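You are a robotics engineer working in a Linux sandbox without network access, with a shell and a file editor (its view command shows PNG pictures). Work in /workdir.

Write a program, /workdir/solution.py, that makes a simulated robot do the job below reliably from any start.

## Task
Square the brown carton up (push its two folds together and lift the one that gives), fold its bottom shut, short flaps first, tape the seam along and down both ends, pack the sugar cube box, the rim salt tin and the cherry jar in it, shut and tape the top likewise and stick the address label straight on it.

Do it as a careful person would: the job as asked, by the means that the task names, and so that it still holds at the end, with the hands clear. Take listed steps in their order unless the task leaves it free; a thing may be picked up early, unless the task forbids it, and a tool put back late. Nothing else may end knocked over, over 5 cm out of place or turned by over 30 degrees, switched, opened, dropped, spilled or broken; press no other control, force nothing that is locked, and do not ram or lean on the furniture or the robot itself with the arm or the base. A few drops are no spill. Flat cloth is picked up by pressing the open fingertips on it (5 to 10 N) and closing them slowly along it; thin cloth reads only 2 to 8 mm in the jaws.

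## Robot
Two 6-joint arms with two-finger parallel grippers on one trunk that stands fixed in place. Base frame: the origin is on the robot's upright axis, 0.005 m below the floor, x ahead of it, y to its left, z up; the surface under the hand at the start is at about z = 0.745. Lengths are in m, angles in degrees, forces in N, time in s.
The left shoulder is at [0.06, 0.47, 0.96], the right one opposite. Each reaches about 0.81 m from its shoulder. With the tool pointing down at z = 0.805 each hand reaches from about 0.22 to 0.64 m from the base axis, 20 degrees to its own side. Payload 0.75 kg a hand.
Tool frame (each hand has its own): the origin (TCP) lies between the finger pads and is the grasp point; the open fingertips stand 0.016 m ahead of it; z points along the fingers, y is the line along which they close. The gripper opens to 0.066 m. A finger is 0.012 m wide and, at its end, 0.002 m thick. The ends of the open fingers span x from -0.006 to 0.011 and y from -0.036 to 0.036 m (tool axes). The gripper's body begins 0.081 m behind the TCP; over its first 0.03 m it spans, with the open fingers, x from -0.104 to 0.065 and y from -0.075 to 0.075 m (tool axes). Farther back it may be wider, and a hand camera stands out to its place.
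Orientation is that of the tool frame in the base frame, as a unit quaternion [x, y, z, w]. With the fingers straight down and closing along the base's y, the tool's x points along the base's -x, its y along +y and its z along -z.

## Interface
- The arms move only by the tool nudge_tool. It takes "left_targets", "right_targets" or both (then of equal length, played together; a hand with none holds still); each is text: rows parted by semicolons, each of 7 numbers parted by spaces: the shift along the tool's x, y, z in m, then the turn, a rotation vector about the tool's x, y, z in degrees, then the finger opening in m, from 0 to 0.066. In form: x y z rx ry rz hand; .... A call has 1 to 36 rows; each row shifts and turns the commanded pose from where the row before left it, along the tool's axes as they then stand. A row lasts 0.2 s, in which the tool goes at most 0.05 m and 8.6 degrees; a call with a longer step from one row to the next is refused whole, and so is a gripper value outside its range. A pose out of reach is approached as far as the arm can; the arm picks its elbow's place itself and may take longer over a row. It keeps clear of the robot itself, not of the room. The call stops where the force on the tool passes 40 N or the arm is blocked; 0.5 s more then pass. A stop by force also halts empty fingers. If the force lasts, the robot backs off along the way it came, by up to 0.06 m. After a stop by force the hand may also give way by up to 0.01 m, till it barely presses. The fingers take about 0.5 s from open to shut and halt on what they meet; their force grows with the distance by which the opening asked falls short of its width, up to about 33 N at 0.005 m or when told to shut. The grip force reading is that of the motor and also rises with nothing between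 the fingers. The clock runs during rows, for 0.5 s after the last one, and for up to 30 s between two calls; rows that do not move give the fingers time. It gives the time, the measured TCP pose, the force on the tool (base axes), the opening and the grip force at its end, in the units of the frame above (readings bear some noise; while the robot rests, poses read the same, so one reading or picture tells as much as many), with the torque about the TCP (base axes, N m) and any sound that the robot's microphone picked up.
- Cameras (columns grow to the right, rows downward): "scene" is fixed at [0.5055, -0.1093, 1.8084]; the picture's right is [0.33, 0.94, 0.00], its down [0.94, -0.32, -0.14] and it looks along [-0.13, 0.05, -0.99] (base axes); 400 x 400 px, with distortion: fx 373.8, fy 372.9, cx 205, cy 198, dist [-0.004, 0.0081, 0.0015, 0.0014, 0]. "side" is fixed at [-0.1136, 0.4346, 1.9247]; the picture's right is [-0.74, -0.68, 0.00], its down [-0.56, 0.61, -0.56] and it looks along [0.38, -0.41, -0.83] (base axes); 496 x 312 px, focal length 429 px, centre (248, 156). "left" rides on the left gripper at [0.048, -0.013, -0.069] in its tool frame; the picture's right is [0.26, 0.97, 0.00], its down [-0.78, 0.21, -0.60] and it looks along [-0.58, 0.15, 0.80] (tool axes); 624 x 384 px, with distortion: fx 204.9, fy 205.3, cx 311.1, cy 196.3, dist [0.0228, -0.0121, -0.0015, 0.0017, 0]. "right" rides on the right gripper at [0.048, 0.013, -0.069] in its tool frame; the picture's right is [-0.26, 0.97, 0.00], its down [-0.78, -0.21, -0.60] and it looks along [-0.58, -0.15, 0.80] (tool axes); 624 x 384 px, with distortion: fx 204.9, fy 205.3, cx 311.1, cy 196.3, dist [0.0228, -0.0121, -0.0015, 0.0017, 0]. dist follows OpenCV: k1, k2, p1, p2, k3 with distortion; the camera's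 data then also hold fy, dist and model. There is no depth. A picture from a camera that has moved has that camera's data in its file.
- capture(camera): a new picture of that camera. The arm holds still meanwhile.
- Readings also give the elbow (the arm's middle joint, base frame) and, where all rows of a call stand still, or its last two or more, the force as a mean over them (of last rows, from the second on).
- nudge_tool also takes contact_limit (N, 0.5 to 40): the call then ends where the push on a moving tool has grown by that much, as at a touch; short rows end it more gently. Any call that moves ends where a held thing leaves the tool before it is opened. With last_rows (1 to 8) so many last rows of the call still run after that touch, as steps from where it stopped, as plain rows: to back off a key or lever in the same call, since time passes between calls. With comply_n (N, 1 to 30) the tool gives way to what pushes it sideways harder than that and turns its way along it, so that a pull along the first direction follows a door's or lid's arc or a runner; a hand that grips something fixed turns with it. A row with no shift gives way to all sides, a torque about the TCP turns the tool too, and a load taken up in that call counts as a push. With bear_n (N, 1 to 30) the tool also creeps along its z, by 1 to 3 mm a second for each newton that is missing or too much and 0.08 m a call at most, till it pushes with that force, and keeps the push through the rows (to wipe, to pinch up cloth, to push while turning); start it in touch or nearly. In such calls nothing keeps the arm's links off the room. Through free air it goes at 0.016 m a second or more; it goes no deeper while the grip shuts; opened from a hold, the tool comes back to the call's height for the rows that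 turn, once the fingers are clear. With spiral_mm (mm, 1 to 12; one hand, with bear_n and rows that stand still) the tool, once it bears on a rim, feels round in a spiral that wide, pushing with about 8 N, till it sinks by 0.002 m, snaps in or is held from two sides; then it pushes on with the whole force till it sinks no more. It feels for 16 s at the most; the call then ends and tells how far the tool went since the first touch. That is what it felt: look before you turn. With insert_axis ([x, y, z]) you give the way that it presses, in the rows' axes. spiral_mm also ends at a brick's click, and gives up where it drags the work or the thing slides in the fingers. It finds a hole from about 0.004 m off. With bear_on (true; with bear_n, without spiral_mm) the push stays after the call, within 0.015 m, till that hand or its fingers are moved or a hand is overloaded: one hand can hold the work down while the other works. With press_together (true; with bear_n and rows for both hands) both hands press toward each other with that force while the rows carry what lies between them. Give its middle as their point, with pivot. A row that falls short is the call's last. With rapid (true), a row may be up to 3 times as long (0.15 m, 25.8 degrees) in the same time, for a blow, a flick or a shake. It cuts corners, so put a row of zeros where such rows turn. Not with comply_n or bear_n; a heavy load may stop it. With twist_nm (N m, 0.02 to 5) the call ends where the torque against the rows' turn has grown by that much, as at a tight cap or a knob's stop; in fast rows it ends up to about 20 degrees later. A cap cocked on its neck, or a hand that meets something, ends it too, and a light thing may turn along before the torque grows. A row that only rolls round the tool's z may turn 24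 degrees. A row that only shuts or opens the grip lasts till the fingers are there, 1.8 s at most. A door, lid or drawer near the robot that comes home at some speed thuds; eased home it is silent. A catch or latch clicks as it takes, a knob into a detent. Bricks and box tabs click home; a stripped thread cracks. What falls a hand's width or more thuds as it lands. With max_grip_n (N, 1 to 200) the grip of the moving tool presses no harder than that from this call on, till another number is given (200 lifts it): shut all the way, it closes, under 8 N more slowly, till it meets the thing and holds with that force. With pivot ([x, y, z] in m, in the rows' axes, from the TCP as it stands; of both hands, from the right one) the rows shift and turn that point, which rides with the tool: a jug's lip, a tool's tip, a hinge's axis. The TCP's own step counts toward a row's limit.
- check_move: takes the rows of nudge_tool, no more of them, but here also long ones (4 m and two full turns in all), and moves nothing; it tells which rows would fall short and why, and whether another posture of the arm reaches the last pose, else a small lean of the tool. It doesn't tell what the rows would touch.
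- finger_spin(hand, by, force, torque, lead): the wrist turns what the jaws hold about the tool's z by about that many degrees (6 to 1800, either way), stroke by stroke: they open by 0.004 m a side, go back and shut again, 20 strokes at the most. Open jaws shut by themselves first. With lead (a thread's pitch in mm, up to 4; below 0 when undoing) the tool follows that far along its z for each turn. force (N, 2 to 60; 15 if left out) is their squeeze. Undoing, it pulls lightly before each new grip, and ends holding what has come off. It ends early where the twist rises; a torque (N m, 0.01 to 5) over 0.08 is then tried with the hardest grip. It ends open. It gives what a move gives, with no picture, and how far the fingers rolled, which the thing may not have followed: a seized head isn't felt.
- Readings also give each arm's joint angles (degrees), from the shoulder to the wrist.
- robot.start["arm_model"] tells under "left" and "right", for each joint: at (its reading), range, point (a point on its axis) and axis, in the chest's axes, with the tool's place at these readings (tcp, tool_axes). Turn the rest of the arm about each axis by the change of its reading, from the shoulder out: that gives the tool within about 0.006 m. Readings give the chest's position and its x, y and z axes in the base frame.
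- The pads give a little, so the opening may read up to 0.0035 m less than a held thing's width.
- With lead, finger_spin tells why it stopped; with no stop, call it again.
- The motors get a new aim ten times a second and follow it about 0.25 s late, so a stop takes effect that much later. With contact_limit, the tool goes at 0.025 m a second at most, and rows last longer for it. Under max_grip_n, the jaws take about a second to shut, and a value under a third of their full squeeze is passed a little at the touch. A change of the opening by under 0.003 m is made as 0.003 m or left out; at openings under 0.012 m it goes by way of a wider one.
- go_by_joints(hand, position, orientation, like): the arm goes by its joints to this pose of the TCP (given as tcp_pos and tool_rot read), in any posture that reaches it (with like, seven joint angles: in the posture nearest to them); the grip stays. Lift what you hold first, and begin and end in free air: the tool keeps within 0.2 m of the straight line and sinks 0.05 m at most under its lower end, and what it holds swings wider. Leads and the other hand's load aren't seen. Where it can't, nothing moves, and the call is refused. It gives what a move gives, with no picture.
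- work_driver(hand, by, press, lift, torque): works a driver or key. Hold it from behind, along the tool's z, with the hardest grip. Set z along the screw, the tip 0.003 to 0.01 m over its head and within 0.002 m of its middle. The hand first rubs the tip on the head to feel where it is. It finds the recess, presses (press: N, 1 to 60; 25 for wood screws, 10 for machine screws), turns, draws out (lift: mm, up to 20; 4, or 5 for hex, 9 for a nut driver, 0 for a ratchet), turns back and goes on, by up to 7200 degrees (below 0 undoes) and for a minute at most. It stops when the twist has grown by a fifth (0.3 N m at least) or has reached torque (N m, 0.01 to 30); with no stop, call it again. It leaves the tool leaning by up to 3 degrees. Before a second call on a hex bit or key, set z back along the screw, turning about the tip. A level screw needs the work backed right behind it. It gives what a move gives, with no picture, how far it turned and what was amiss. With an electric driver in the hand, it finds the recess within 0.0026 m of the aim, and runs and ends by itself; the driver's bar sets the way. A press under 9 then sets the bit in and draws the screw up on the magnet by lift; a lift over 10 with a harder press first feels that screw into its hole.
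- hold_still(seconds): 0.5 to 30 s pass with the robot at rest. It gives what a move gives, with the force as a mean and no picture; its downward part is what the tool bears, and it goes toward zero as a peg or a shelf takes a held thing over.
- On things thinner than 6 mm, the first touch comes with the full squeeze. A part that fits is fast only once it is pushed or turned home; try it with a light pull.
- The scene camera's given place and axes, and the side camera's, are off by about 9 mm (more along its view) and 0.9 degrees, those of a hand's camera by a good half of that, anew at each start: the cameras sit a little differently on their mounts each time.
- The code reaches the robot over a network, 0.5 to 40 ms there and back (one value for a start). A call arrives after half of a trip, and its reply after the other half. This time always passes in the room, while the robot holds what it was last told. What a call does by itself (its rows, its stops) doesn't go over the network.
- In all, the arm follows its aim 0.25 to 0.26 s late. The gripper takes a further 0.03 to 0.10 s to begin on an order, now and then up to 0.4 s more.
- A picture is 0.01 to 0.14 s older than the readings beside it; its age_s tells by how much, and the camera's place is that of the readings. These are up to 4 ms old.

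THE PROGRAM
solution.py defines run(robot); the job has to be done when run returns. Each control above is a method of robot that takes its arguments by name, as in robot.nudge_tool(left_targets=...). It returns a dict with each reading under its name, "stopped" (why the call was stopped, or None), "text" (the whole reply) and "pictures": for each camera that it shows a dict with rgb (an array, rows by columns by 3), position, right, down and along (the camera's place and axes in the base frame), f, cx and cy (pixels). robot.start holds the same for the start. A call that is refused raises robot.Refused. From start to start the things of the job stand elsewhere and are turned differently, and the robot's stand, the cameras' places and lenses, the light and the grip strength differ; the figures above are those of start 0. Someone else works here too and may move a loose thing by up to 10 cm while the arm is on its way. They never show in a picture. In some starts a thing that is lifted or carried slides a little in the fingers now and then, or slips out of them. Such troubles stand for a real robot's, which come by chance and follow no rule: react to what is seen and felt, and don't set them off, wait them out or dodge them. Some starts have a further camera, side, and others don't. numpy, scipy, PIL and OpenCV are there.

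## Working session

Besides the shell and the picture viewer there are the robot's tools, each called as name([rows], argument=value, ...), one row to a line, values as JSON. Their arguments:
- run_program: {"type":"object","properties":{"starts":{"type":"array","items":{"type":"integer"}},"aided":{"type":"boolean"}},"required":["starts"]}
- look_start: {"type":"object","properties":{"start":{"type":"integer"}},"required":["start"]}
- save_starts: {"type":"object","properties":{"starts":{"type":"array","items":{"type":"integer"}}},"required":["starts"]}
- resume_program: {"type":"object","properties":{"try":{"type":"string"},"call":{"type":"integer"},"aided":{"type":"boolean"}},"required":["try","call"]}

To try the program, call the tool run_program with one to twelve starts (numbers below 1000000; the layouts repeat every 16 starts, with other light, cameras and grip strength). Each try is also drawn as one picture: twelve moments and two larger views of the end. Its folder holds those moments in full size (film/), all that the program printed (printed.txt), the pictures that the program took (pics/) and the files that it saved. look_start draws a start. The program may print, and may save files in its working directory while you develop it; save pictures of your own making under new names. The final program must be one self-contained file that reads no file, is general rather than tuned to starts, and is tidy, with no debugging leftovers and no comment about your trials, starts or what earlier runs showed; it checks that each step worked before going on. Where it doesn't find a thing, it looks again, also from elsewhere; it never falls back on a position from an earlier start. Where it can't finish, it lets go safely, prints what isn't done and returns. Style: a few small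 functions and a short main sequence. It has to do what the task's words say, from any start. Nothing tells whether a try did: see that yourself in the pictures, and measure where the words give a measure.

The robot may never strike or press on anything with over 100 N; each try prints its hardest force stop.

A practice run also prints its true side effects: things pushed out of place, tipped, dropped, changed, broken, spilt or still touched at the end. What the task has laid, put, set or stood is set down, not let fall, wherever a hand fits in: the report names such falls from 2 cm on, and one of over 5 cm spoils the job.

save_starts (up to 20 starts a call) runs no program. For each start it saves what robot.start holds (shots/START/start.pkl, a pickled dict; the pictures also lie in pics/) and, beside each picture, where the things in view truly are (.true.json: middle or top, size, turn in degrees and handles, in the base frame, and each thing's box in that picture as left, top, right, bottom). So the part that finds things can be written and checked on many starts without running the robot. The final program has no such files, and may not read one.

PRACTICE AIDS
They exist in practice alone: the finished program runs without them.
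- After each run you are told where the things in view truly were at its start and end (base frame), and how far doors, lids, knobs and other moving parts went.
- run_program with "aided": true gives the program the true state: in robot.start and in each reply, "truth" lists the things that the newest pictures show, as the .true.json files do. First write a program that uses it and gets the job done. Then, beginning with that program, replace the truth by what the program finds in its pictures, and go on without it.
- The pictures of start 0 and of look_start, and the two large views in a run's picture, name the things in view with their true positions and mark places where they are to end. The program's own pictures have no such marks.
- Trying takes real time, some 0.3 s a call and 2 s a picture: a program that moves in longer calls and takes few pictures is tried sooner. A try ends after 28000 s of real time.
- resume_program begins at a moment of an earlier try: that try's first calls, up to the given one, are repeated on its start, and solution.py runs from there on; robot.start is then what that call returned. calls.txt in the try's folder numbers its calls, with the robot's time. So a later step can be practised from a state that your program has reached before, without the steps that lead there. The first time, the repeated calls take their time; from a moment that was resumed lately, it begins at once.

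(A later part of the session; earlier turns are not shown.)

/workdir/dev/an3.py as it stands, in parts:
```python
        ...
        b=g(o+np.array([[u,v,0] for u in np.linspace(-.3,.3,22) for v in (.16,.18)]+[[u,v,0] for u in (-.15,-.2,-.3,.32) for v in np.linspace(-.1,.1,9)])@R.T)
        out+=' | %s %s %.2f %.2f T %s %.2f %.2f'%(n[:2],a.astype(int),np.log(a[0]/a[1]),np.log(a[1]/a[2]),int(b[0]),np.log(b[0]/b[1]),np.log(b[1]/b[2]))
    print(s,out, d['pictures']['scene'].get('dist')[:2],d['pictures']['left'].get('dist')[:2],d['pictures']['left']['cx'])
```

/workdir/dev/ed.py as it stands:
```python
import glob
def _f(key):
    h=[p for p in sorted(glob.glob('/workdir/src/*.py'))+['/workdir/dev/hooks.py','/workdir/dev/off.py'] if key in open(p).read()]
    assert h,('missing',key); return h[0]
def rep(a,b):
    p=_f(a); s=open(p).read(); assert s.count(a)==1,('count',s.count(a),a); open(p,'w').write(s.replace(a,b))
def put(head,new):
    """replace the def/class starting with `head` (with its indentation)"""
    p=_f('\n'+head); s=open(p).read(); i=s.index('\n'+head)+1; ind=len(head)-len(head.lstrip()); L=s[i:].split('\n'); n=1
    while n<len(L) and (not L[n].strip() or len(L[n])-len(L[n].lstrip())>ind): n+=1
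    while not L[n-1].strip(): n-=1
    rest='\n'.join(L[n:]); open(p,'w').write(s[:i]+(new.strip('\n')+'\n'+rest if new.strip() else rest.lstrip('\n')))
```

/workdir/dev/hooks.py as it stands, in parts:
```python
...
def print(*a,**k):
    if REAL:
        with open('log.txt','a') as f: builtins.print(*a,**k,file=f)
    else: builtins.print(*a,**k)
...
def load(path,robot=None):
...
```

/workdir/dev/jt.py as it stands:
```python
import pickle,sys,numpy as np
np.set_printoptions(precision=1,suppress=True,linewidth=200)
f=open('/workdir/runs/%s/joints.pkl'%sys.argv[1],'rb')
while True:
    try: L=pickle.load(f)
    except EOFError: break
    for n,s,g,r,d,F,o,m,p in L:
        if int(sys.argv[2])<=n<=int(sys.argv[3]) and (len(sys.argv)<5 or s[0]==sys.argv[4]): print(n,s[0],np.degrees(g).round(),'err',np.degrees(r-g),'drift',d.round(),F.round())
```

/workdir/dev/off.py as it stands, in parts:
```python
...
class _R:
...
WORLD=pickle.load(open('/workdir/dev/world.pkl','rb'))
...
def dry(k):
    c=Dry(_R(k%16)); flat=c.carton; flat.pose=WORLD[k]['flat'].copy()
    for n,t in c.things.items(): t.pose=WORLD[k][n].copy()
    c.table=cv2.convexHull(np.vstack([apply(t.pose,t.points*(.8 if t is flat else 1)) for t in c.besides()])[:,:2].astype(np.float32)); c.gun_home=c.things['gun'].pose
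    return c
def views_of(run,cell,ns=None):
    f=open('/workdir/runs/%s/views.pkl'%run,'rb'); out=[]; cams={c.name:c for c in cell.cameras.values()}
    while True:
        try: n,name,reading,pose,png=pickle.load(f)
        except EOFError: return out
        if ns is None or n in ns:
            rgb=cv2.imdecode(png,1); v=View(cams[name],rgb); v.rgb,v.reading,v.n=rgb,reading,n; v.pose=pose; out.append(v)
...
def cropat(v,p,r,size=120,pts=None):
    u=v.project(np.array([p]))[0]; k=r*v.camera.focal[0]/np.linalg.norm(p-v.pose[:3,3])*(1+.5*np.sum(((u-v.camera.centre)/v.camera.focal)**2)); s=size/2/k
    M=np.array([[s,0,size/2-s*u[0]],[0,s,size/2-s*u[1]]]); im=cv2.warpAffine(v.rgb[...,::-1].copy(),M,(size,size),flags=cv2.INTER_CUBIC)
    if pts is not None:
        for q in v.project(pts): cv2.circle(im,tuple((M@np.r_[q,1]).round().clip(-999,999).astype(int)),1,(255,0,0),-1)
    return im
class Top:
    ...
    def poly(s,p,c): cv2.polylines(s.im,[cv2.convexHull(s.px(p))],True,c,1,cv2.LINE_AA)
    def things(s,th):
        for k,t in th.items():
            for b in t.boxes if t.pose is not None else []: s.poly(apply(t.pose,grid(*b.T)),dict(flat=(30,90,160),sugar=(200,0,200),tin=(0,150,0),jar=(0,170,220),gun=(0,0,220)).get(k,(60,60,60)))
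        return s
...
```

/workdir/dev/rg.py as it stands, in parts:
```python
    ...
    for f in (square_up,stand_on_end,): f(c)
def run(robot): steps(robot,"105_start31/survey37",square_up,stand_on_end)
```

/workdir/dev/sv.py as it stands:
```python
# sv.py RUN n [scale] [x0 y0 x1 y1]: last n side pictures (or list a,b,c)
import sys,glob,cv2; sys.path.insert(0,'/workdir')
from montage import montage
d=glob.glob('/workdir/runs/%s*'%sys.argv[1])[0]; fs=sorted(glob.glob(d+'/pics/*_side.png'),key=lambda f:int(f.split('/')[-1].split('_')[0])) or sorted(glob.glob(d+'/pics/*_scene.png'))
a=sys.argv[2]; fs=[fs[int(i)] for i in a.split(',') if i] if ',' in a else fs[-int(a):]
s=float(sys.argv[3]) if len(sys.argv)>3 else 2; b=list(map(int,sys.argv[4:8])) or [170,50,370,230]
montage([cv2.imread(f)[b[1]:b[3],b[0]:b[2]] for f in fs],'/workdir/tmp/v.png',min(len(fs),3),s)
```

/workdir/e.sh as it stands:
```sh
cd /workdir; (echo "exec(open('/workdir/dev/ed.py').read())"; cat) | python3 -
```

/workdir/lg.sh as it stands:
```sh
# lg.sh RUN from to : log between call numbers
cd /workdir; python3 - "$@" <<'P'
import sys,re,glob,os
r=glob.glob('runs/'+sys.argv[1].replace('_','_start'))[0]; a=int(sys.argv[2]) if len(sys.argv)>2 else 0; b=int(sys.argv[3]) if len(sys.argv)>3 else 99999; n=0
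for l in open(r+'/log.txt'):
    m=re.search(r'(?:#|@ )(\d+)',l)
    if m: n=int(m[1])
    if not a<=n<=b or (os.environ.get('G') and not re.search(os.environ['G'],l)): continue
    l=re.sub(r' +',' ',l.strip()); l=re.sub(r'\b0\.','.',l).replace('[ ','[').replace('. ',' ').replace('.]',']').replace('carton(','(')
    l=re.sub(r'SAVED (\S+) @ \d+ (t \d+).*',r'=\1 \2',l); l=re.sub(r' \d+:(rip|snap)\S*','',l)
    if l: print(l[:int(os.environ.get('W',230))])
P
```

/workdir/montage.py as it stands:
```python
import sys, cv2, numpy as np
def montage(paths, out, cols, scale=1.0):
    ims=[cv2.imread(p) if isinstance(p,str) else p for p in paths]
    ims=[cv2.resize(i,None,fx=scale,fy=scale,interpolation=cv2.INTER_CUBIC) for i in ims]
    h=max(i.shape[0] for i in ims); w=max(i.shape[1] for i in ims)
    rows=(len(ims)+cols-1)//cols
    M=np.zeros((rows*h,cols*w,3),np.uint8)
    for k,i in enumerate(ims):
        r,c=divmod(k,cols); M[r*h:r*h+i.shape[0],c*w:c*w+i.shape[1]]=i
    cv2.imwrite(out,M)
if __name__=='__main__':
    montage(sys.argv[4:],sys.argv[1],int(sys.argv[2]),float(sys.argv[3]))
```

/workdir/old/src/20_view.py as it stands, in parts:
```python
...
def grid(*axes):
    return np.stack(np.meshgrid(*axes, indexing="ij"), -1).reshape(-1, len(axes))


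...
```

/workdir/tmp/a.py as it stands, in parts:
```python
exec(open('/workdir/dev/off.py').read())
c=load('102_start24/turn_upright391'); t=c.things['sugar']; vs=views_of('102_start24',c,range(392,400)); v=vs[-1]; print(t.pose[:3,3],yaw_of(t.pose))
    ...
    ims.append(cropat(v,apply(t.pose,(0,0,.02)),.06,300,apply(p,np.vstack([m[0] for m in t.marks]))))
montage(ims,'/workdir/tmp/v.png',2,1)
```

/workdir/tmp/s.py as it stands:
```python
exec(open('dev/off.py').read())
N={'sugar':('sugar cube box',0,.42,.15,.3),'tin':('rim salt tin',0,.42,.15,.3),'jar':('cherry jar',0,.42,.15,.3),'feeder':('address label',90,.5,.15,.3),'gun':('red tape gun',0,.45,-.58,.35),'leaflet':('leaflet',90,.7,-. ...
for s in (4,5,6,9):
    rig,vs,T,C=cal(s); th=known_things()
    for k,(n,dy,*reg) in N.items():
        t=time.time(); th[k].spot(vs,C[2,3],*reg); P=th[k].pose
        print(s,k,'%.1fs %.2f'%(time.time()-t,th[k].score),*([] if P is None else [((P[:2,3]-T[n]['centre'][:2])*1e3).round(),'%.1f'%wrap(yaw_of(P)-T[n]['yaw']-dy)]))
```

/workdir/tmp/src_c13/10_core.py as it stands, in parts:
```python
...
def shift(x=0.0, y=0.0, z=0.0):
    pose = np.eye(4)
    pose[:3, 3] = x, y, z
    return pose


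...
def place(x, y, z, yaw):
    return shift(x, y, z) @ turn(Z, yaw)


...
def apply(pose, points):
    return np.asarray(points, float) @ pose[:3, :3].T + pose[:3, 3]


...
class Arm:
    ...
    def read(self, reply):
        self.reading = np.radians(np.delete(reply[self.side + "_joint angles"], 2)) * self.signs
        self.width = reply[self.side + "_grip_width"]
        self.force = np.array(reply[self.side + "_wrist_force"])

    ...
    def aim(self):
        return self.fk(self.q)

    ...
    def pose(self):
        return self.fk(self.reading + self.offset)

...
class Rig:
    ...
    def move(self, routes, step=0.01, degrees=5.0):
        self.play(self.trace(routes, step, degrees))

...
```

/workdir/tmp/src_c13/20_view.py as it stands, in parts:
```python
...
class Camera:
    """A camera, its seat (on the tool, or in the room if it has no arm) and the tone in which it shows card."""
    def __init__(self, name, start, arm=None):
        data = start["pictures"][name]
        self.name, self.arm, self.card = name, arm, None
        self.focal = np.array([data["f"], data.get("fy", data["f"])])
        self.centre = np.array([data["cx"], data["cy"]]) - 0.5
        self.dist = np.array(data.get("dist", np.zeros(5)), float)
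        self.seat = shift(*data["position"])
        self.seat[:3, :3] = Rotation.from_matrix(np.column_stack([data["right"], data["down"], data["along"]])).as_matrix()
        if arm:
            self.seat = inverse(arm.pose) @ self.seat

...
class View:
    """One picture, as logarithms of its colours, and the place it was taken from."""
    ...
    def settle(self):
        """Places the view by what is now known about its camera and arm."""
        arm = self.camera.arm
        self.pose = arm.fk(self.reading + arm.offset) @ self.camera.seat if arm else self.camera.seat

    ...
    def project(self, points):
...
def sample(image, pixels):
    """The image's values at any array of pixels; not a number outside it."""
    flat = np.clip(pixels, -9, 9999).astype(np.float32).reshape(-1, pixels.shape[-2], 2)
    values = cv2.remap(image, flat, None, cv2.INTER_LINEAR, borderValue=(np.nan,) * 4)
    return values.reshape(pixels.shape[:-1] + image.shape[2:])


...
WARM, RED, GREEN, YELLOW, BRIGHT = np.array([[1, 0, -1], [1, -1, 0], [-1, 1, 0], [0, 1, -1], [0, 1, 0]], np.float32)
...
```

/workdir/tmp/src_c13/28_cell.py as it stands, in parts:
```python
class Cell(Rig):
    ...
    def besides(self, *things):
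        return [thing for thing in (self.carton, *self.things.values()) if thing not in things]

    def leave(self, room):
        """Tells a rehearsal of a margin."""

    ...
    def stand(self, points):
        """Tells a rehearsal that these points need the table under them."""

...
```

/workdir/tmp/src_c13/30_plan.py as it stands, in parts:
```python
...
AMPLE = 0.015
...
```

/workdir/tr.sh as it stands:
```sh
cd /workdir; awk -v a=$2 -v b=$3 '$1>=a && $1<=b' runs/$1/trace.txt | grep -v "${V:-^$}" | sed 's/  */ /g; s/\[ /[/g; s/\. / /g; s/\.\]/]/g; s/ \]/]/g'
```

```bash
cd /workdir && cat src/20_view.py | sed -n 1,110p; cat > tmp/q.py <<'E'
exec(open('dev/off.py').read())
ims=[]
for k in [0,1,2,3,4,5,6,7,8,9,10,11,12,13,14,31]:
    st=_R(k).start; cam=Camera('scene',st,None); rgb=st['pictures']['scene']['rgb']; v=View(cam,rgb); z=WORLD[k]['flat'][2,3]
    t=Top(200,str(k)); H,W=t.im.shape[:2]; u,w=np.meshgrid(np.arange(W),np.arange(H)); P=np.dstack([.95-w/200,.48-u/200,0*u+z]); uv=v.project(P).astype(np.float32)
    t.im=cv2.remap(rgb[...,::-1].copy(),uv[...,0],uv[...,1],cv2.INTER_LINEAR); c=dry(k); t.poly(np.c_[c.table[:,0],0*c.table[:,0,0]],(255,0,0)); cv2.putText(t.im,str(k),(2,12),0,.45,(0,0,255)); ims.append(t.im[10:175])
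cv2.imwrite('tmp/v.png',np.vstack([np.hstack(ims[i:i+4]) for i in range(0,16,4)]))
E
python3 tmp/q.py
```

```text
# ---------------------------------------------------------------- cameras

class Camera:
    """A camera, its seat (on the tool, or in the room if it has no arm) and the tone in which it shows card."""

    def __init__(self, name, start, arm=None):
        data = start["pictures"][name]
        self.name, self.arm, self.card = name, arm, None
        self.focal = np.array([data["f"], data.get("fy", data["f"])])
        self.centre = np.array([data["cx"], data["cy"]]) - 0.5
        self.dist = np.array(data.get("dist", np.zeros(5)), float)
        self.seat = shift(*data["position"])
        self.seat[:3, :3] = Rotation.from_matrix(np.column_stack([data["right"], data["down"], data["along"]])).as_matrix()
        if arm:
            self.seat = inverse(arm.pose) @ self.seat

    def look(self, robot):
        return View(self, robot.capture(camera=self.name)["pictures"][self.name]["rgb"])


class View:
    """One picture, as logarithms of its colours, and the place it was taken from."""

    def __init__(self, camera, rgb):
        self.camera = camera
        self.tone = np.log(cv2.GaussianBlur(rgb.astype(np.float32), (0, 0), 0.8) + 6)
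        self.reading = camera.arm and camera.arm.reading
        self.settle()

    def settle(self):
        """Places the view by what is now known about its camera and arm."""
        arm = self.camera.arm
        self.pose = arm.fk(self.reading + arm.offset) @ self.camera.seat if arm else self.camera.seat

    @cached_property
    def figure(self):
        """How much each pixel looks like what is sought: card, unless set otherwise. What looks like the robot stays unknown."""
        relative = self.tone - self.camera.card
        card = np.clip(1 + (relative[..., 0] - relative[..., 2]) / 0.36, -0.1, 1.1)
        dark = ((relative[..., 0] < -0.55) & (card < 0.45)).astype(np.uint8)
        card[cv2.dilate(cv2.erode(dark, np.ones((5, 5))), np.ones((9, 9))) > 0] = np.nan
        return card

    def project(self, points):
        x, y, z = np.moveaxis((points - self.pose[:3, 3]) @ self.pose[:3, :3], -1, 0)
        x, y = np.where(z > 0.01, (x, y), 9) / np.maximum(z, 0.01)
        k1, k2, p1, p2, k3 = self.camera.dist
        r = np.minimum(x * x + y * y, 4)
        gain = 1 + r * (k1 + r * (k2 + r * k3)) + 2 * np.clip(p1 * y + p2 * x, -0.1, 0.1)
        return np.stack([x * gain + p2 * r, y * gain + p1 * r], -1) * self.camera.focal + self.camera.centre


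def sample(image, pixels):
    """The image's values at any array of pixels; not a number outside it."""
    flat = np.clip(pixels, -9, 9999).astype(np.float32).reshape(-1, pixels.shape[-2], 2)
    values = cv2.remap(image, flat, None, cv2.INTER_LINEAR, borderValue=(np.nan,) * 4)
    return values.reshape(pixels.shape[:-1] + image.shape[2:])


def outline(view, corners):
    """Points along the silhouette of a convex body, as mixes of its corners, with their outward normals."""
    rays = corners - view.pose[:3, 3]
    ahead = unit(np.sum(rays / np.linalg.norm(rays, axis=1)[:, None], 0))
    across = np.linalg.svd([ahead])[2][1:]
    ring = cv2.convexHull((rays @ across.T / np.maximum(rays @ ahead, 1e-3)[:, None]).astype(np.float32), returnPoints=False)[:, 0]
    single, mixes, steps = np.eye(len(corners)), [], []
    lengths = np.linalg.norm(corners[ring] - corners[np.roll(ring, 1)], axis=1)
    for a, b, count in zip(ring, np.roll(ring, 1), lengths // min(0.012, 0.9 * lengths.max())):
        for share in np.linspace(0.05, 0.95, int(count)):
            mixes.append(single[a] + share * (single[b] - single[a]))
            steps.append(0.001 * unit(corners[b] - corners[a]))
    points = np.array(mixes) @ corners
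    pixels = view.project(points)
    normals = (view.project(points + steps) - pixels)[:, ::-1] * (1, -1)
    outward = pixels - view.project(0.99 * points + 0.01 * corners.mean(0))
    normals *= (np.sign(np.sum(normals * outward, 1)) / (np.linalg.norm(normals, axis=1) + 1e-9))[:, None]
    return np.array(mixes), pixels, normals


def figure_edges(view, corners, reach):
    """Where the figure ends in a picture, within `reach` pixels of the body's expected silhouette."""
    mixes, pixels, normals = outline(view, corners)
    steps = np.arange(-reach - 3, reach + 3.1, 0.5)
    profiles = sample(view.figure, pixels[:, None] + normals[:, None] * steps[:, None])
    falls = np.nan_to_num(sliding_window_view(profiles, 13, axis=1) @ np.sign(np.arange(6, -7, -1)) / 6)
    best = np.argmax(falls - 0.15 * np.abs(steps[6:-6]) / max(reach, 10), 1)
    seen = falls.max(1) > 0.5
    return mixes[seen], (pixels + normals * steps[6:-6][best, None])[seen], normals[seen]


def fit_edges(views, body, spread, reaches, further=list):
    """Fits the numbers that `body` turns into corners to the figure's edges. Gives them, and how many edge points agree."""
    guess = np.zeros(len(spread))
    for reach in reaches:
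        found = [figure_edges(view, body(guess * spread), reach) for view in views]

        def misses(trial):
            corners = body(trial * spread)
            return [np.sum((view.project(mixes @ corners) - pixels) * normals, 1)
                    for view, (mixes, pixels, normals) in zip(views, found)]

        def costs(trial):
            miss = np.hstack(misses(trial)) / max(0.7, reach / 6)
            return np.r_[np.sign(miss) * np.sqrt(np.log1p(miss ** 2)), trial, further()]

        guess = least_squares(costs, guess, max_nfev=8).x
    return guess * spread, np.sum(np.abs(np.hstack(misses(guess))) < 2)
```

View /workdir/tmp/v.png

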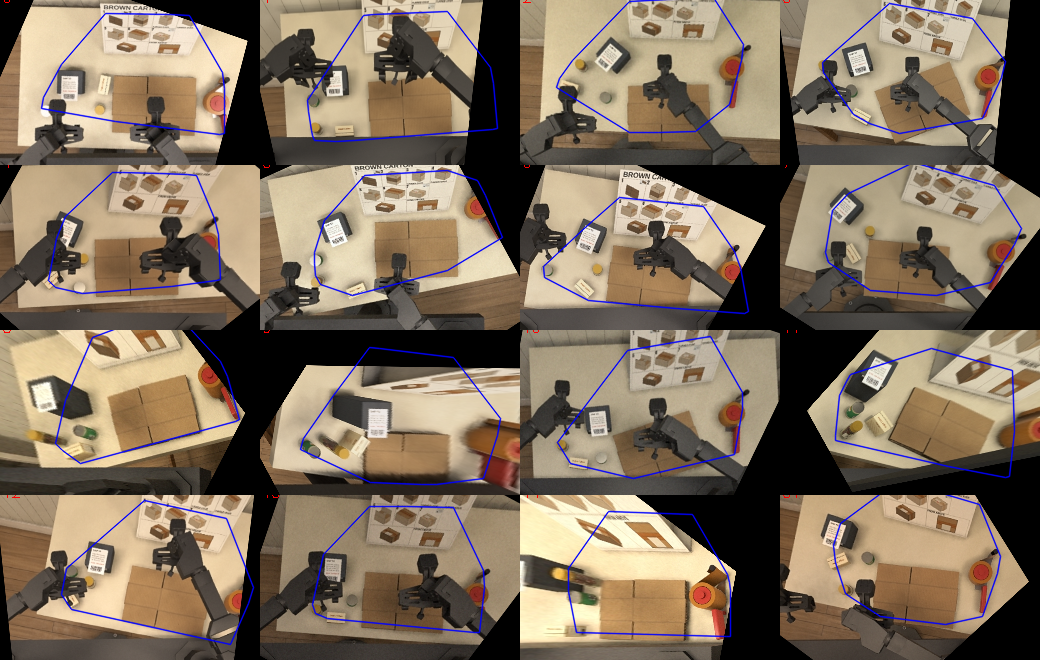

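```bash
cd /workdir && sed -n 110,169p src/20_view.py | grep -n "WARM\|^def " ; cat > tmp/q.py <<'E'
exec(open('dev/off.py').read())
ims=[]
for run in '115_0 100_1 114_18 105_3 102_20 115_37 115_6 115_7 114_24 115_41 100_10 105_27 115_28 102_29 115_14 114_31'.split():
    run=run.replace('_','_start'); c=load(run+'/survey37',_R()); vs=views_of(run,c,range(38)); [v.settle() for v in vs]
    z=c.carton.pose[2,3]; xs,ys=np.arange(.9,.1,-.01),np.arange(.5,-.9,-.01); P=grid(xs,ys,[z]).reshape(len(xs),len(ys),3)
    T=np.array([sample(v.tone,v.project(P))-v.camera.card for v in vs])
    warm,bright=T[...,0]-T[...,2],T.mean(-1)
    pale=(warm<-0.2)&(bright>-0.05); other=(warm>-0.2)
    share=pale.sum(0)/(pale.sum(0)+other.sum(0)+1)
    im=np.dstack([share*255]*3).astype(np.uint8); im[share>.6]=(120,255,120); im=cv2.resize(im,None,fx=1.8,fy=1.8,interpolation=0)
    cv2.polylines(im,[np.c_[(.5-c.table[:,0,1])*180,(.9-c.table[:,0,0])*180].astype(np.int32)],True,(255,0,0)); cv2.putText(im,run[9:],(2,12),0,.45,(0,0,255)); ims.append(im)
    m=share>.8; print(run[9:],'%.2f %.2f'%(np.median(warm[:,m][pale[:,m]]),np.median(bright[:,m][pale[:,m]])),end=' | ')
cv2.imwrite('tmp/v.png',np.vstack([np.hstack(ims[i:i+4]) for i in range(0,16,4)]))
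E
python3 tmp/q.py
```

```text
5:WARM, RED, GREEN, YELLOW, BRIGHT = np.array([[1, 0, -1], [1, -1, 0], [-1, 1, 0], [0, 1, -1], [0, 1, 0]], np.float32)
9:def ring(radius, z, x=0.0, y=0.0, count=16):
14:def arc(radius, z, degrees):
18:def line(x0, x1, y, z, count=8):
22:def border(x0, x1, y0, y1, z, gap):
29:def likeness(views, marks, spots, floor):
51:def search(views, marks, floor, xs, ys, yaws):
0 -0.38 0.43 | 1 -0.36 0.42 | 18 -0.37 0.45 | 3 -0.37 0.41 | 20 -0.38 0.38 | 37 -0.35 0.43 | 6 -0.37 0.40 | 7 -0.35 0.43 | 24 -0.35 0.43 | 41 -0.35 0.46 | 10 -0.35 0.41 | 27 -0.35 0.44 | 28 -0.35 0.45 | 29 -0.37 0.41 | 14 -0.38 0.44 | 31 -0.35 0.46 | 
```

View /workdir/tmp/v.png

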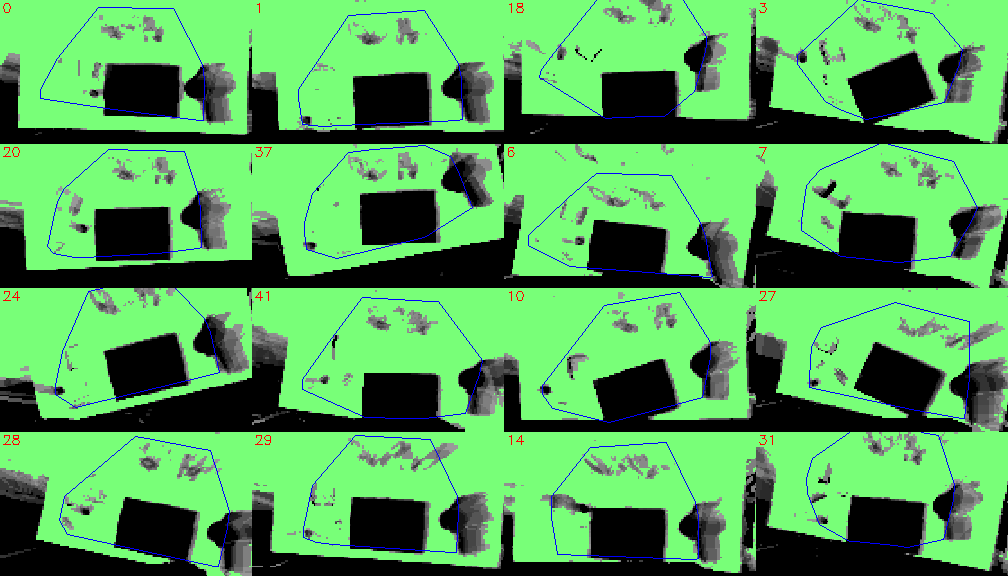

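```bash
cd /workdir && sh e.sh <<'E'
rep('''def survey(cell):''','''def find_table(views, things):
    """An outline around the things that keeps well inside the table, which is paler than card and than the floor."""
    middles = np.array([thing.pose[:3, 3] for thing in things])
    xs, ys = (np.arange(row.min() - reach, row.max() + reach, 0.01) for row, reach in zip(middles.T, (0.25, 0.14)))
    spots = grid(xs, ys, middles[:1, 2]).reshape(len(xs), len(ys), 3)
    tones = np.array([sample(view.tone, view.project(spots)) - view.camera.card for view in views])
    brown, pale = tones @ WARM > -0.2, (tones @ WARM < -0.2) & (tones @ BRIGHT > 0)
    inside = cv2.erode((pale.sum(0) > 2 * brown.sum(0) + 1).astype(np.uint8), np.ones((5, 5))) > 0
    return cv2.convexHull(np.r_[spots[inside], middles][:, :2].astype(np.float32))


def survey(cell):''')
rep('''    feet = [apply(thing.pose, thing.points * (0.8 if thing is flat else 1)) for thing in cell.besides()]
    cell.table = cv2.convexHull(np.vstack(feet)[:, :2].astype(np.float32))
    cell.gun_home = cell.things["gun"].pose
''','''    cell.table, cell.gun_home = find_table(views, cell.besides()), cell.things["gun"].pose
''')
rep('''        self.leave(AMPLE + min(cv2.pointPolygonTest(self.cell.table, (x, y), True) for x, y, _ in points) / 3)''','''        self.leave(min(cv2.pointPolygonTest(self.cell.table, (x, y), True) for x, y, _ in points) - 0.005)''')
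rep('''        self.move({arm: [shift(z=-0.012) @ arm.aim]})
''','''        self.stand([arm.aim[:3, 3]])
        self.move({arm: [shift(z=-0.012) @ arm.aim]})
''')
E
for a in "115_6 425 505" "115_41 388 545" "115_0 540 570"; do W=150 sh lg.sh $a | grep -v "^=\|LOC\|^#[0-9]* err\|^#[0-9]*$" | sed 's/?move_good [0-9]*s no;//g; s/\[.pack_all.*//; s/?move_good.*plan/plan/; s/ 0s room/ r/'; echo; done
```

```text
#431 left box [2 1 2] yaw 180 w 60.1 60.1
 plan move_it_away 5s room 8 [(.240 .030 0)]
plan remove r 8 [move_good 0 tin(.366 .334 0) 180 90 (.240 .030 0) .085]
spot tin .45 NO
spot tin .45 (.365 .335 0) [-3 ]
#456 left tin [1 2 3] yaw 2 w 64.2 66.0
plan move_good r 12 [1 tin(.240 .030 0) 0 115 (.321 -.103 -82) .23]
spot tin .84 (.240 .033 0) [-1 1]
FAILED the hand does not hold the rim salt tin 
plan move_good r 12 [1 tin(.240 .033 0) 0 115 (.321 -.103 -82) .23]
spot tin .00 NO
spot tin .13 NO
spot tin .31 (.288 .066 0) [-3 -3]
FAILED the rim salt tin has been moved 

shows .06
 plan move_it_away 1s room 12 [(.300 .060 90)]
plan remove r 13 [move_good 0 box(.393 -.019 -36) 0 62 (.300 .060 90) .085]
spot box .88 (.389 -.013 -36) [-3 5] -1
#404 left box [-8  -1] yaw 1 w 60.3 66.0
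plan move_good r 12 [1 box(.300 .060 90) 0 76 (.384 -.206 -83) .23]
spot box .84 (.300 .050 91) [- -2] -0
FAILED the hand does not hold the sugar cube box 
plan move_good r 7 [1 box(.300 .050 91) 0 76 (.385 -.205 -83) .23]
spot box .18 NO
spot box .57 (.322 .091 89) [ -23] -2
FAILED the sugar cube box has been moved 
 plan move_it_away 1s room 12 [(.300 .060 90)]
plan remove r 15 [drag_good 0 box(.322 .091 89) 90 90 (.300 .060 90)]
spot box .62 NO
spot box .86 (.342 .115 91) [20 1] 0
FAILED the sugar cube box has been moved 
 plan move_it_away 2s room 9 [(.300 .060 90)]
plan remove r 9 [drag_good 0 box(.342 .115 91) 90 90 (.300 .060 90)]
spot box .83 (.343 .118 91) [21 4] 0
#500 dragged box [ 15 -1] yaw -1 w 60.1 65.5
plan move_good r 12 [1 box(.300 .060 90) 0 76 (.384 -.206 -83) .23]
spot box .41 NO
spot box .83 (.284 .060 89) [-1 -] -0
FAILED the hand does not hold the sugar cube box 
plan move_good r 12 [1 box(.284 .060 89) 0 76 (.384 -.205 -83) .23]
spot box .74 (.280 .059 91) [-17 -3] 1
FAILED the hand does not hold the sugar cube box 
Stopped because the hand does not hold the sugar cube box Not done: pack the goods, fold the top shut, tape the top, stick the label on, put the tape 

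#545 left tin [-14 -6 1] yaw -60 w 64.4 64.4
plan move_good r 12 [1 jar(.324 .109 0) 60 53 (.396 -.289 -143) .23]
spot jar .85 (.321 .107 0) [-6 ]
#565 nudge_tool stopped in row 7 (right hand): the held thing left the tool; the commanded pose is now the measured one
FAILED something has slipped out of the fingers 
```

```bash
cd /workdir && sh tr.sh 115_start0 559 567 | sed 's/l\[.*r\[/r[/'; echo; sh tr.sh 115_start6 465 470; echo; sh tr.sh 115_start41 414 418; sh tr.sh 115_start41 510 514;  sh tr.sh 115_start41 538 541; G=spot sh lg.sh 115_6 503 570 | tr '\n' ';'; cat dev/vw.py | head -20
```

```text
559 descend r[299 69 875] e[-0.3 3.3 0.2] f[-5 -17 1] w64.4
562 reach_good r[322 98 776] e[3 -2.6 -1.9] f[-8 -17 6] w64.4
563 jaws r[323 99 777] e[3.9 -2 -1.2] f[-5 -13 5] w46.9
564 move_good r[317 97 855] e[0.6 -1.8 -8.3] f[0 -2 -12] w46.9
567 move_good r[311 87 929] e[0.2 0.8 0.6] f[1 5 0] w35.7

465 descend l[522 471 1168] e[-3.3 0.9 8] f[-5 -1 -10] w64.2 r[197 31 876] e[-2.6 1.4 -1.4] f[-4 -20 -1] w66.0
468 reach_good l[522 471 1168] e[-3.3 0.9 8] f[-7 -1 -10] w64.2 r[244 32 765] e[-2.3 1.5 -0.2] f[6 8 6] w65.8
469 jaws l[522 471 1168] e[-3.3 0.9 8] f[-6 0 -9] w64.2 r[244 31 764] e[-2.9 1 -1.9] f[4 10 4] w39.0

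416 reach_good l[525 510 1171] e[-4.2 0.3 11.5] f[-6 0 -8] w60.3 r[302 60 769] e[2.5 3.6 11.9] f[-6 -17 10] w66.0
417 jaws l[525 510 1171] e[-4.2 0.3 11.5] f[-6 -1 -6] w60.3 r[302 62 769] e[2.4 6.2 12.2] f[-4 -11 7] w35.6
512 reach_good l[524 470 1164] e[-0.7 -0.4 4.3] f[7 -1 2] w60.1 r[304 66 783] e[4.4 10.2 26.2] f[-7 -20 21] w66.0
513 jaws l[524 470 1164] e[-0.7 -0.4 4.3] f[7 0 2] w60.1 r[299 72 783] e[-1.3 15.4 25.8] f[-8 -10 19] w36.9
539 reach_good l[591 470 1165] e[-3.2 0.3 4.7] f[20 1 11] w66.0 r[289 68 783] e[5 12.5 25.5] f[-8 -18 20] w65.8
540 jaws l[591 470 1165] e[-3.2 0.3 4.7] f[20 1 11] w66.0 r[292 70 783] e[8.4 14.5 25.7] f[-3 -13 15] w40.3
spot tin .41 NO;spot tin .41 NO;spot tin .45 (.289 .066 0) [-2 -3];spot tin .40 NO;spot tin .39 NO;spot tin .46 (.288 .069 0) [-3 -];# usage: vw.py run pkl n0 n1 [scale]: views with card map and believed carton
exec(open('dev/off.py').read())
run,pk,n0,n1=sys.argv[1:5]; c=load(run+'/'+pk); ims=[]
for v in views_of(run,c,range(int(n0),int(n1)+1)):
    im=v.rgb[...,::-1].copy(); cv2.putText(im,str(v.n),(5,25),0,.9,(0,0,255),2); ims.append(im)
    if os.environ.get('C'): k=v.figure; m=np.repeat((np.nan_to_num(k).clip(0,1)*255).astype(np.uint8)[...,None],3,2); m[np.isnan(k)]=(200,0,0); ims.append(m)
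montage(ims,'tmp/v.png',int(os.environ.get('COLS',6 if os.environ.get('C') else 3)),float(sys.argv[5]) if len(sys.argv)>5 else .35)
```

```bash
cd /workdir && cat > tmp/q.py <<'E'
exec(open('dev/off.py').read())
ims=[]
for run,pk,name,ns,poses in (('115_start41','fail418','sugar',range(405,545),[(.300,.050,91),(.322,.091,89),(.342,.115,91),(.284,.060,89),(.280,.059,91)]),('115_start6','fail470','tin',range(460,530),[(.24,.033,0),(.288,.066,0),(.288,.066,0)])):
    c=load(run+'/'+pk,_R()); t=c.things[name]
    vs=[v for v in views_of(run,c,ns) if v.camera.arm and v.pose[2,3]<1.0]
    print([(v.n,v.camera.name) for v in vs])
    if name=='sugar': vs=vs[:2]+vs[-3:]
    for v,p in zip(vs,poses):
        P=place(p[0],p[1],t.pose[2,3],p[2]); im=cropat(v,P[:3,3],.1,230,apply(P,grid(*t.boxes[0].T))); cv2.putText(im,str(v.n),(2,12),0,.45,(0,0,255)); ims.append(im)
cv2.imwrite('tmp/v.png',np.vstack([np.hstack(ims[i:i+4]) for i in (0,4)]))
E
python3 tmp/q.py
```

```text
[(415, 'right'), (442, 'right'), (467, 'left'), (492, 'left'), (511, 'right'), (538, 'right')]
[(467, 'right'), (494, 'right'), (526, 'left')]
```

View /workdir/tmp/v.png

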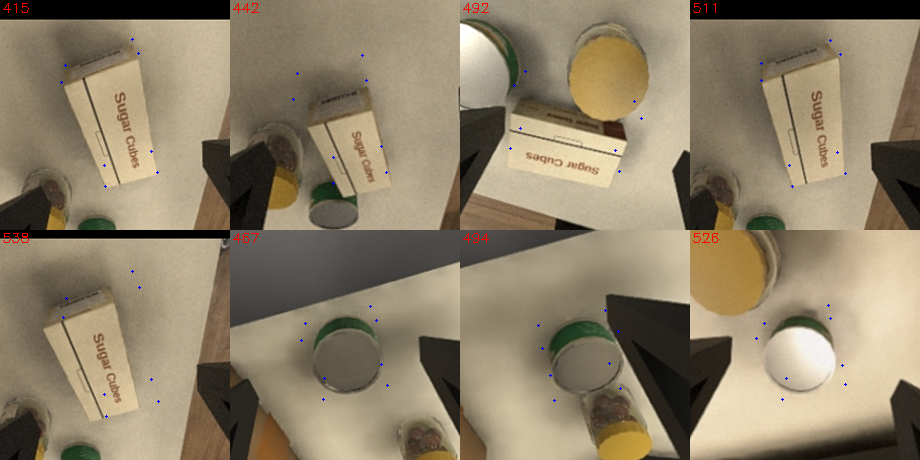

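```bash
cd /workdir && sed -n 138,169p src/20_view.py; python3 dev/jt.py 115_start41 413 417 r; python3 dev/jt.py 115_start41 509 513 r; python3 dev/jt.py 115_start0 559 567 r; python3 dev/sv.py 115_start41 418,514 1.0
```

```text
def likeness(views, marks, spots, floor):
    """How well the best views show a thing at each spot (x, y, yaw), from 0 to 1.

    A mark is two rows of points on the thing, the colour in which the first should exceed the second
    (None: any), and by how much. The marks of a round thing turn to face each view."""
    scores = np.ones((len(views), len(spots)))
    for score, view in zip(scores, views):
        facing = np.arctan2(view.pose[1, 3] - spots[:, 1:2], view.pose[0, 3] - spots[:, :1])
        yaws = np.where(np.isnan(spots[:, 2:]), facing, np.radians(spots[:, 2:]))
        alive, cos, sin = np.arange(len(spots)), np.cos(yaws), np.sin(yaws)
        for inner, outer, colour, contrast in marks:
            x, y, z = np.r_[inner, outer].T
            for i in np.array_split(alive, 1 + len(alive) // 2000) if len(alive) else []:
                points = [spots[i, :1] + cos[i] * x - sin[i] * y, spots[i, 1:2] + sin[i] * x + cos[i] * y, floor + z + 0 * cos[i]]
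                tones = sample(view.tone, view.project(np.stack(points, -1)))
                step = np.nan_to_num(tones[:, :len(inner)] - tones[:, len(inner):])
                step = np.abs(step).max(-1) if colour is None else step @ colour
                score[i] *= np.tanh(np.maximum(1.25 * step / contrast - 0.25, 0)).mean(1)
            alive = np.flatnonzero(score)
    return np.sort(scores ** (1 / len(marks)), 0)[-3:].mean(0)


def search(views, marks, floor, xs, ys, yaws):
    """The pose at which a thing shows best in a region, and its likeness there. The first two marks guide the search."""
    spots = grid(xs, ys, yaws)
    scores = likeness(views, marks[:2], spots, floor)
    around = grid(*[(axis[1] - axis[0]) * np.array([-1, 0, 1]) if len(axis) > 1 else [0] for axis in (xs, ys, yaws)])
    for keep, scale in ((400, 0.33), (40, 0.33), (20, 0.2), (10, 0.12), (5, 0.07), (3, 0.04)):
        spots = (spots[np.argsort(scores)[-keep:], None] + scale * around).reshape(-1, 3)
        scores = likeness(views, marks, spots, floor)
    x, y, yaw = spots[np.argmax(scores)]
    return place(x, y, floor, np.nan_to_num(yaw)), scores.max()
413 r [ 61.  35.  76.   8.  57. -32.] err [ 0.3 -0.4  0.4  0.1 -0.6 -0.1] drift [ 1.  1. -1.  1. -1. -1.] [ -8. -14.   2.]
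416 r [ 63.  52.  67.   8.  49. -31.] err [-0.  -1.2  0.  -0.  -0.1  0.3] drift [ 1.  1. -1.  1. -1.  1.] [ -6. -17.  10.]
417 r [ 63.  52.  67.   8.  49. -31.] err [ 0.1 -1.  -0.4  0.1 -0.3  0.2] drift [ 1.  1. -1.  1. -1.  1.] [ -4. -11.   7.]
509 r [ 61.  35.  76.   8.  57. -32.] err [ 0.3 -0.1 -0.7 -0.  -0.3  0.1] drift [ 1.  1. -1.  1. -1. -1.] [ -6. -12.   1.]
512 r [ 63.  52.  67.   8.  49. -31.] err [-0.  -2.1 -1.   0.4  0.5  0.2] drift [ 1.  1. -1.  1. -1.  1.] [ -7. -20.  21.]
513 r [ 63.  52.  67.   8.  49. -31.] err [ 0.6 -1.8 -1.4  0.9  0.2  0.3] drift [ 1.  1. -1.  1. -1.  1.] [ -8. -10.  19.]
559 r [ 68.  31.  88. -14.  24.  18.] err [ 0.3  0.3 -0.4 -1.5 -0.4  0.8] drift [ 1.  1. -1. -1. -1.  1.] [ -5. -17.   1.]
562 r [ 68.  48.  78. -17.  18.  20.] err [-0.3  0.   0.4 -0.9 -0.4  0.3] drift [-1.  1. -1.  1.  1. -1.] [ -8. -17.   6.]
563 r [ 68.  48.  78. -17.  18.  20.] err [-0.3  0.1 -0.  -1.1 -0.   0.1] drift [-1.  1. -1.  1.  1. -1.] [ -5. -13.   5.]
564 r [ 68.  39.  77. -13.  27.  15.] err [-0.1  0.7  0.2 -0.4 -0.2 -0. ] drift [ 1. -1. -1.  1.  1. -1.] [ -0.  -2. -12.]
567 r [ 68.  31.  78. -12.  34.  14.] err [ 0.   0.   0.   0.  -0.3  0. ] drift [0. 0. 0. 0. 0. 0.] [1. 5. 0.]Traceback (most recent call last):
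  File "/workdir/dev/sv.py", line 5, in <module>
    a=sys.argv[2]; fs=[fs[int(i)] for i in a.split(',') if i] if ',' in a else fs[-int(a):]
                       ~~^^^^^^^^
IndexError: list index out of range
```

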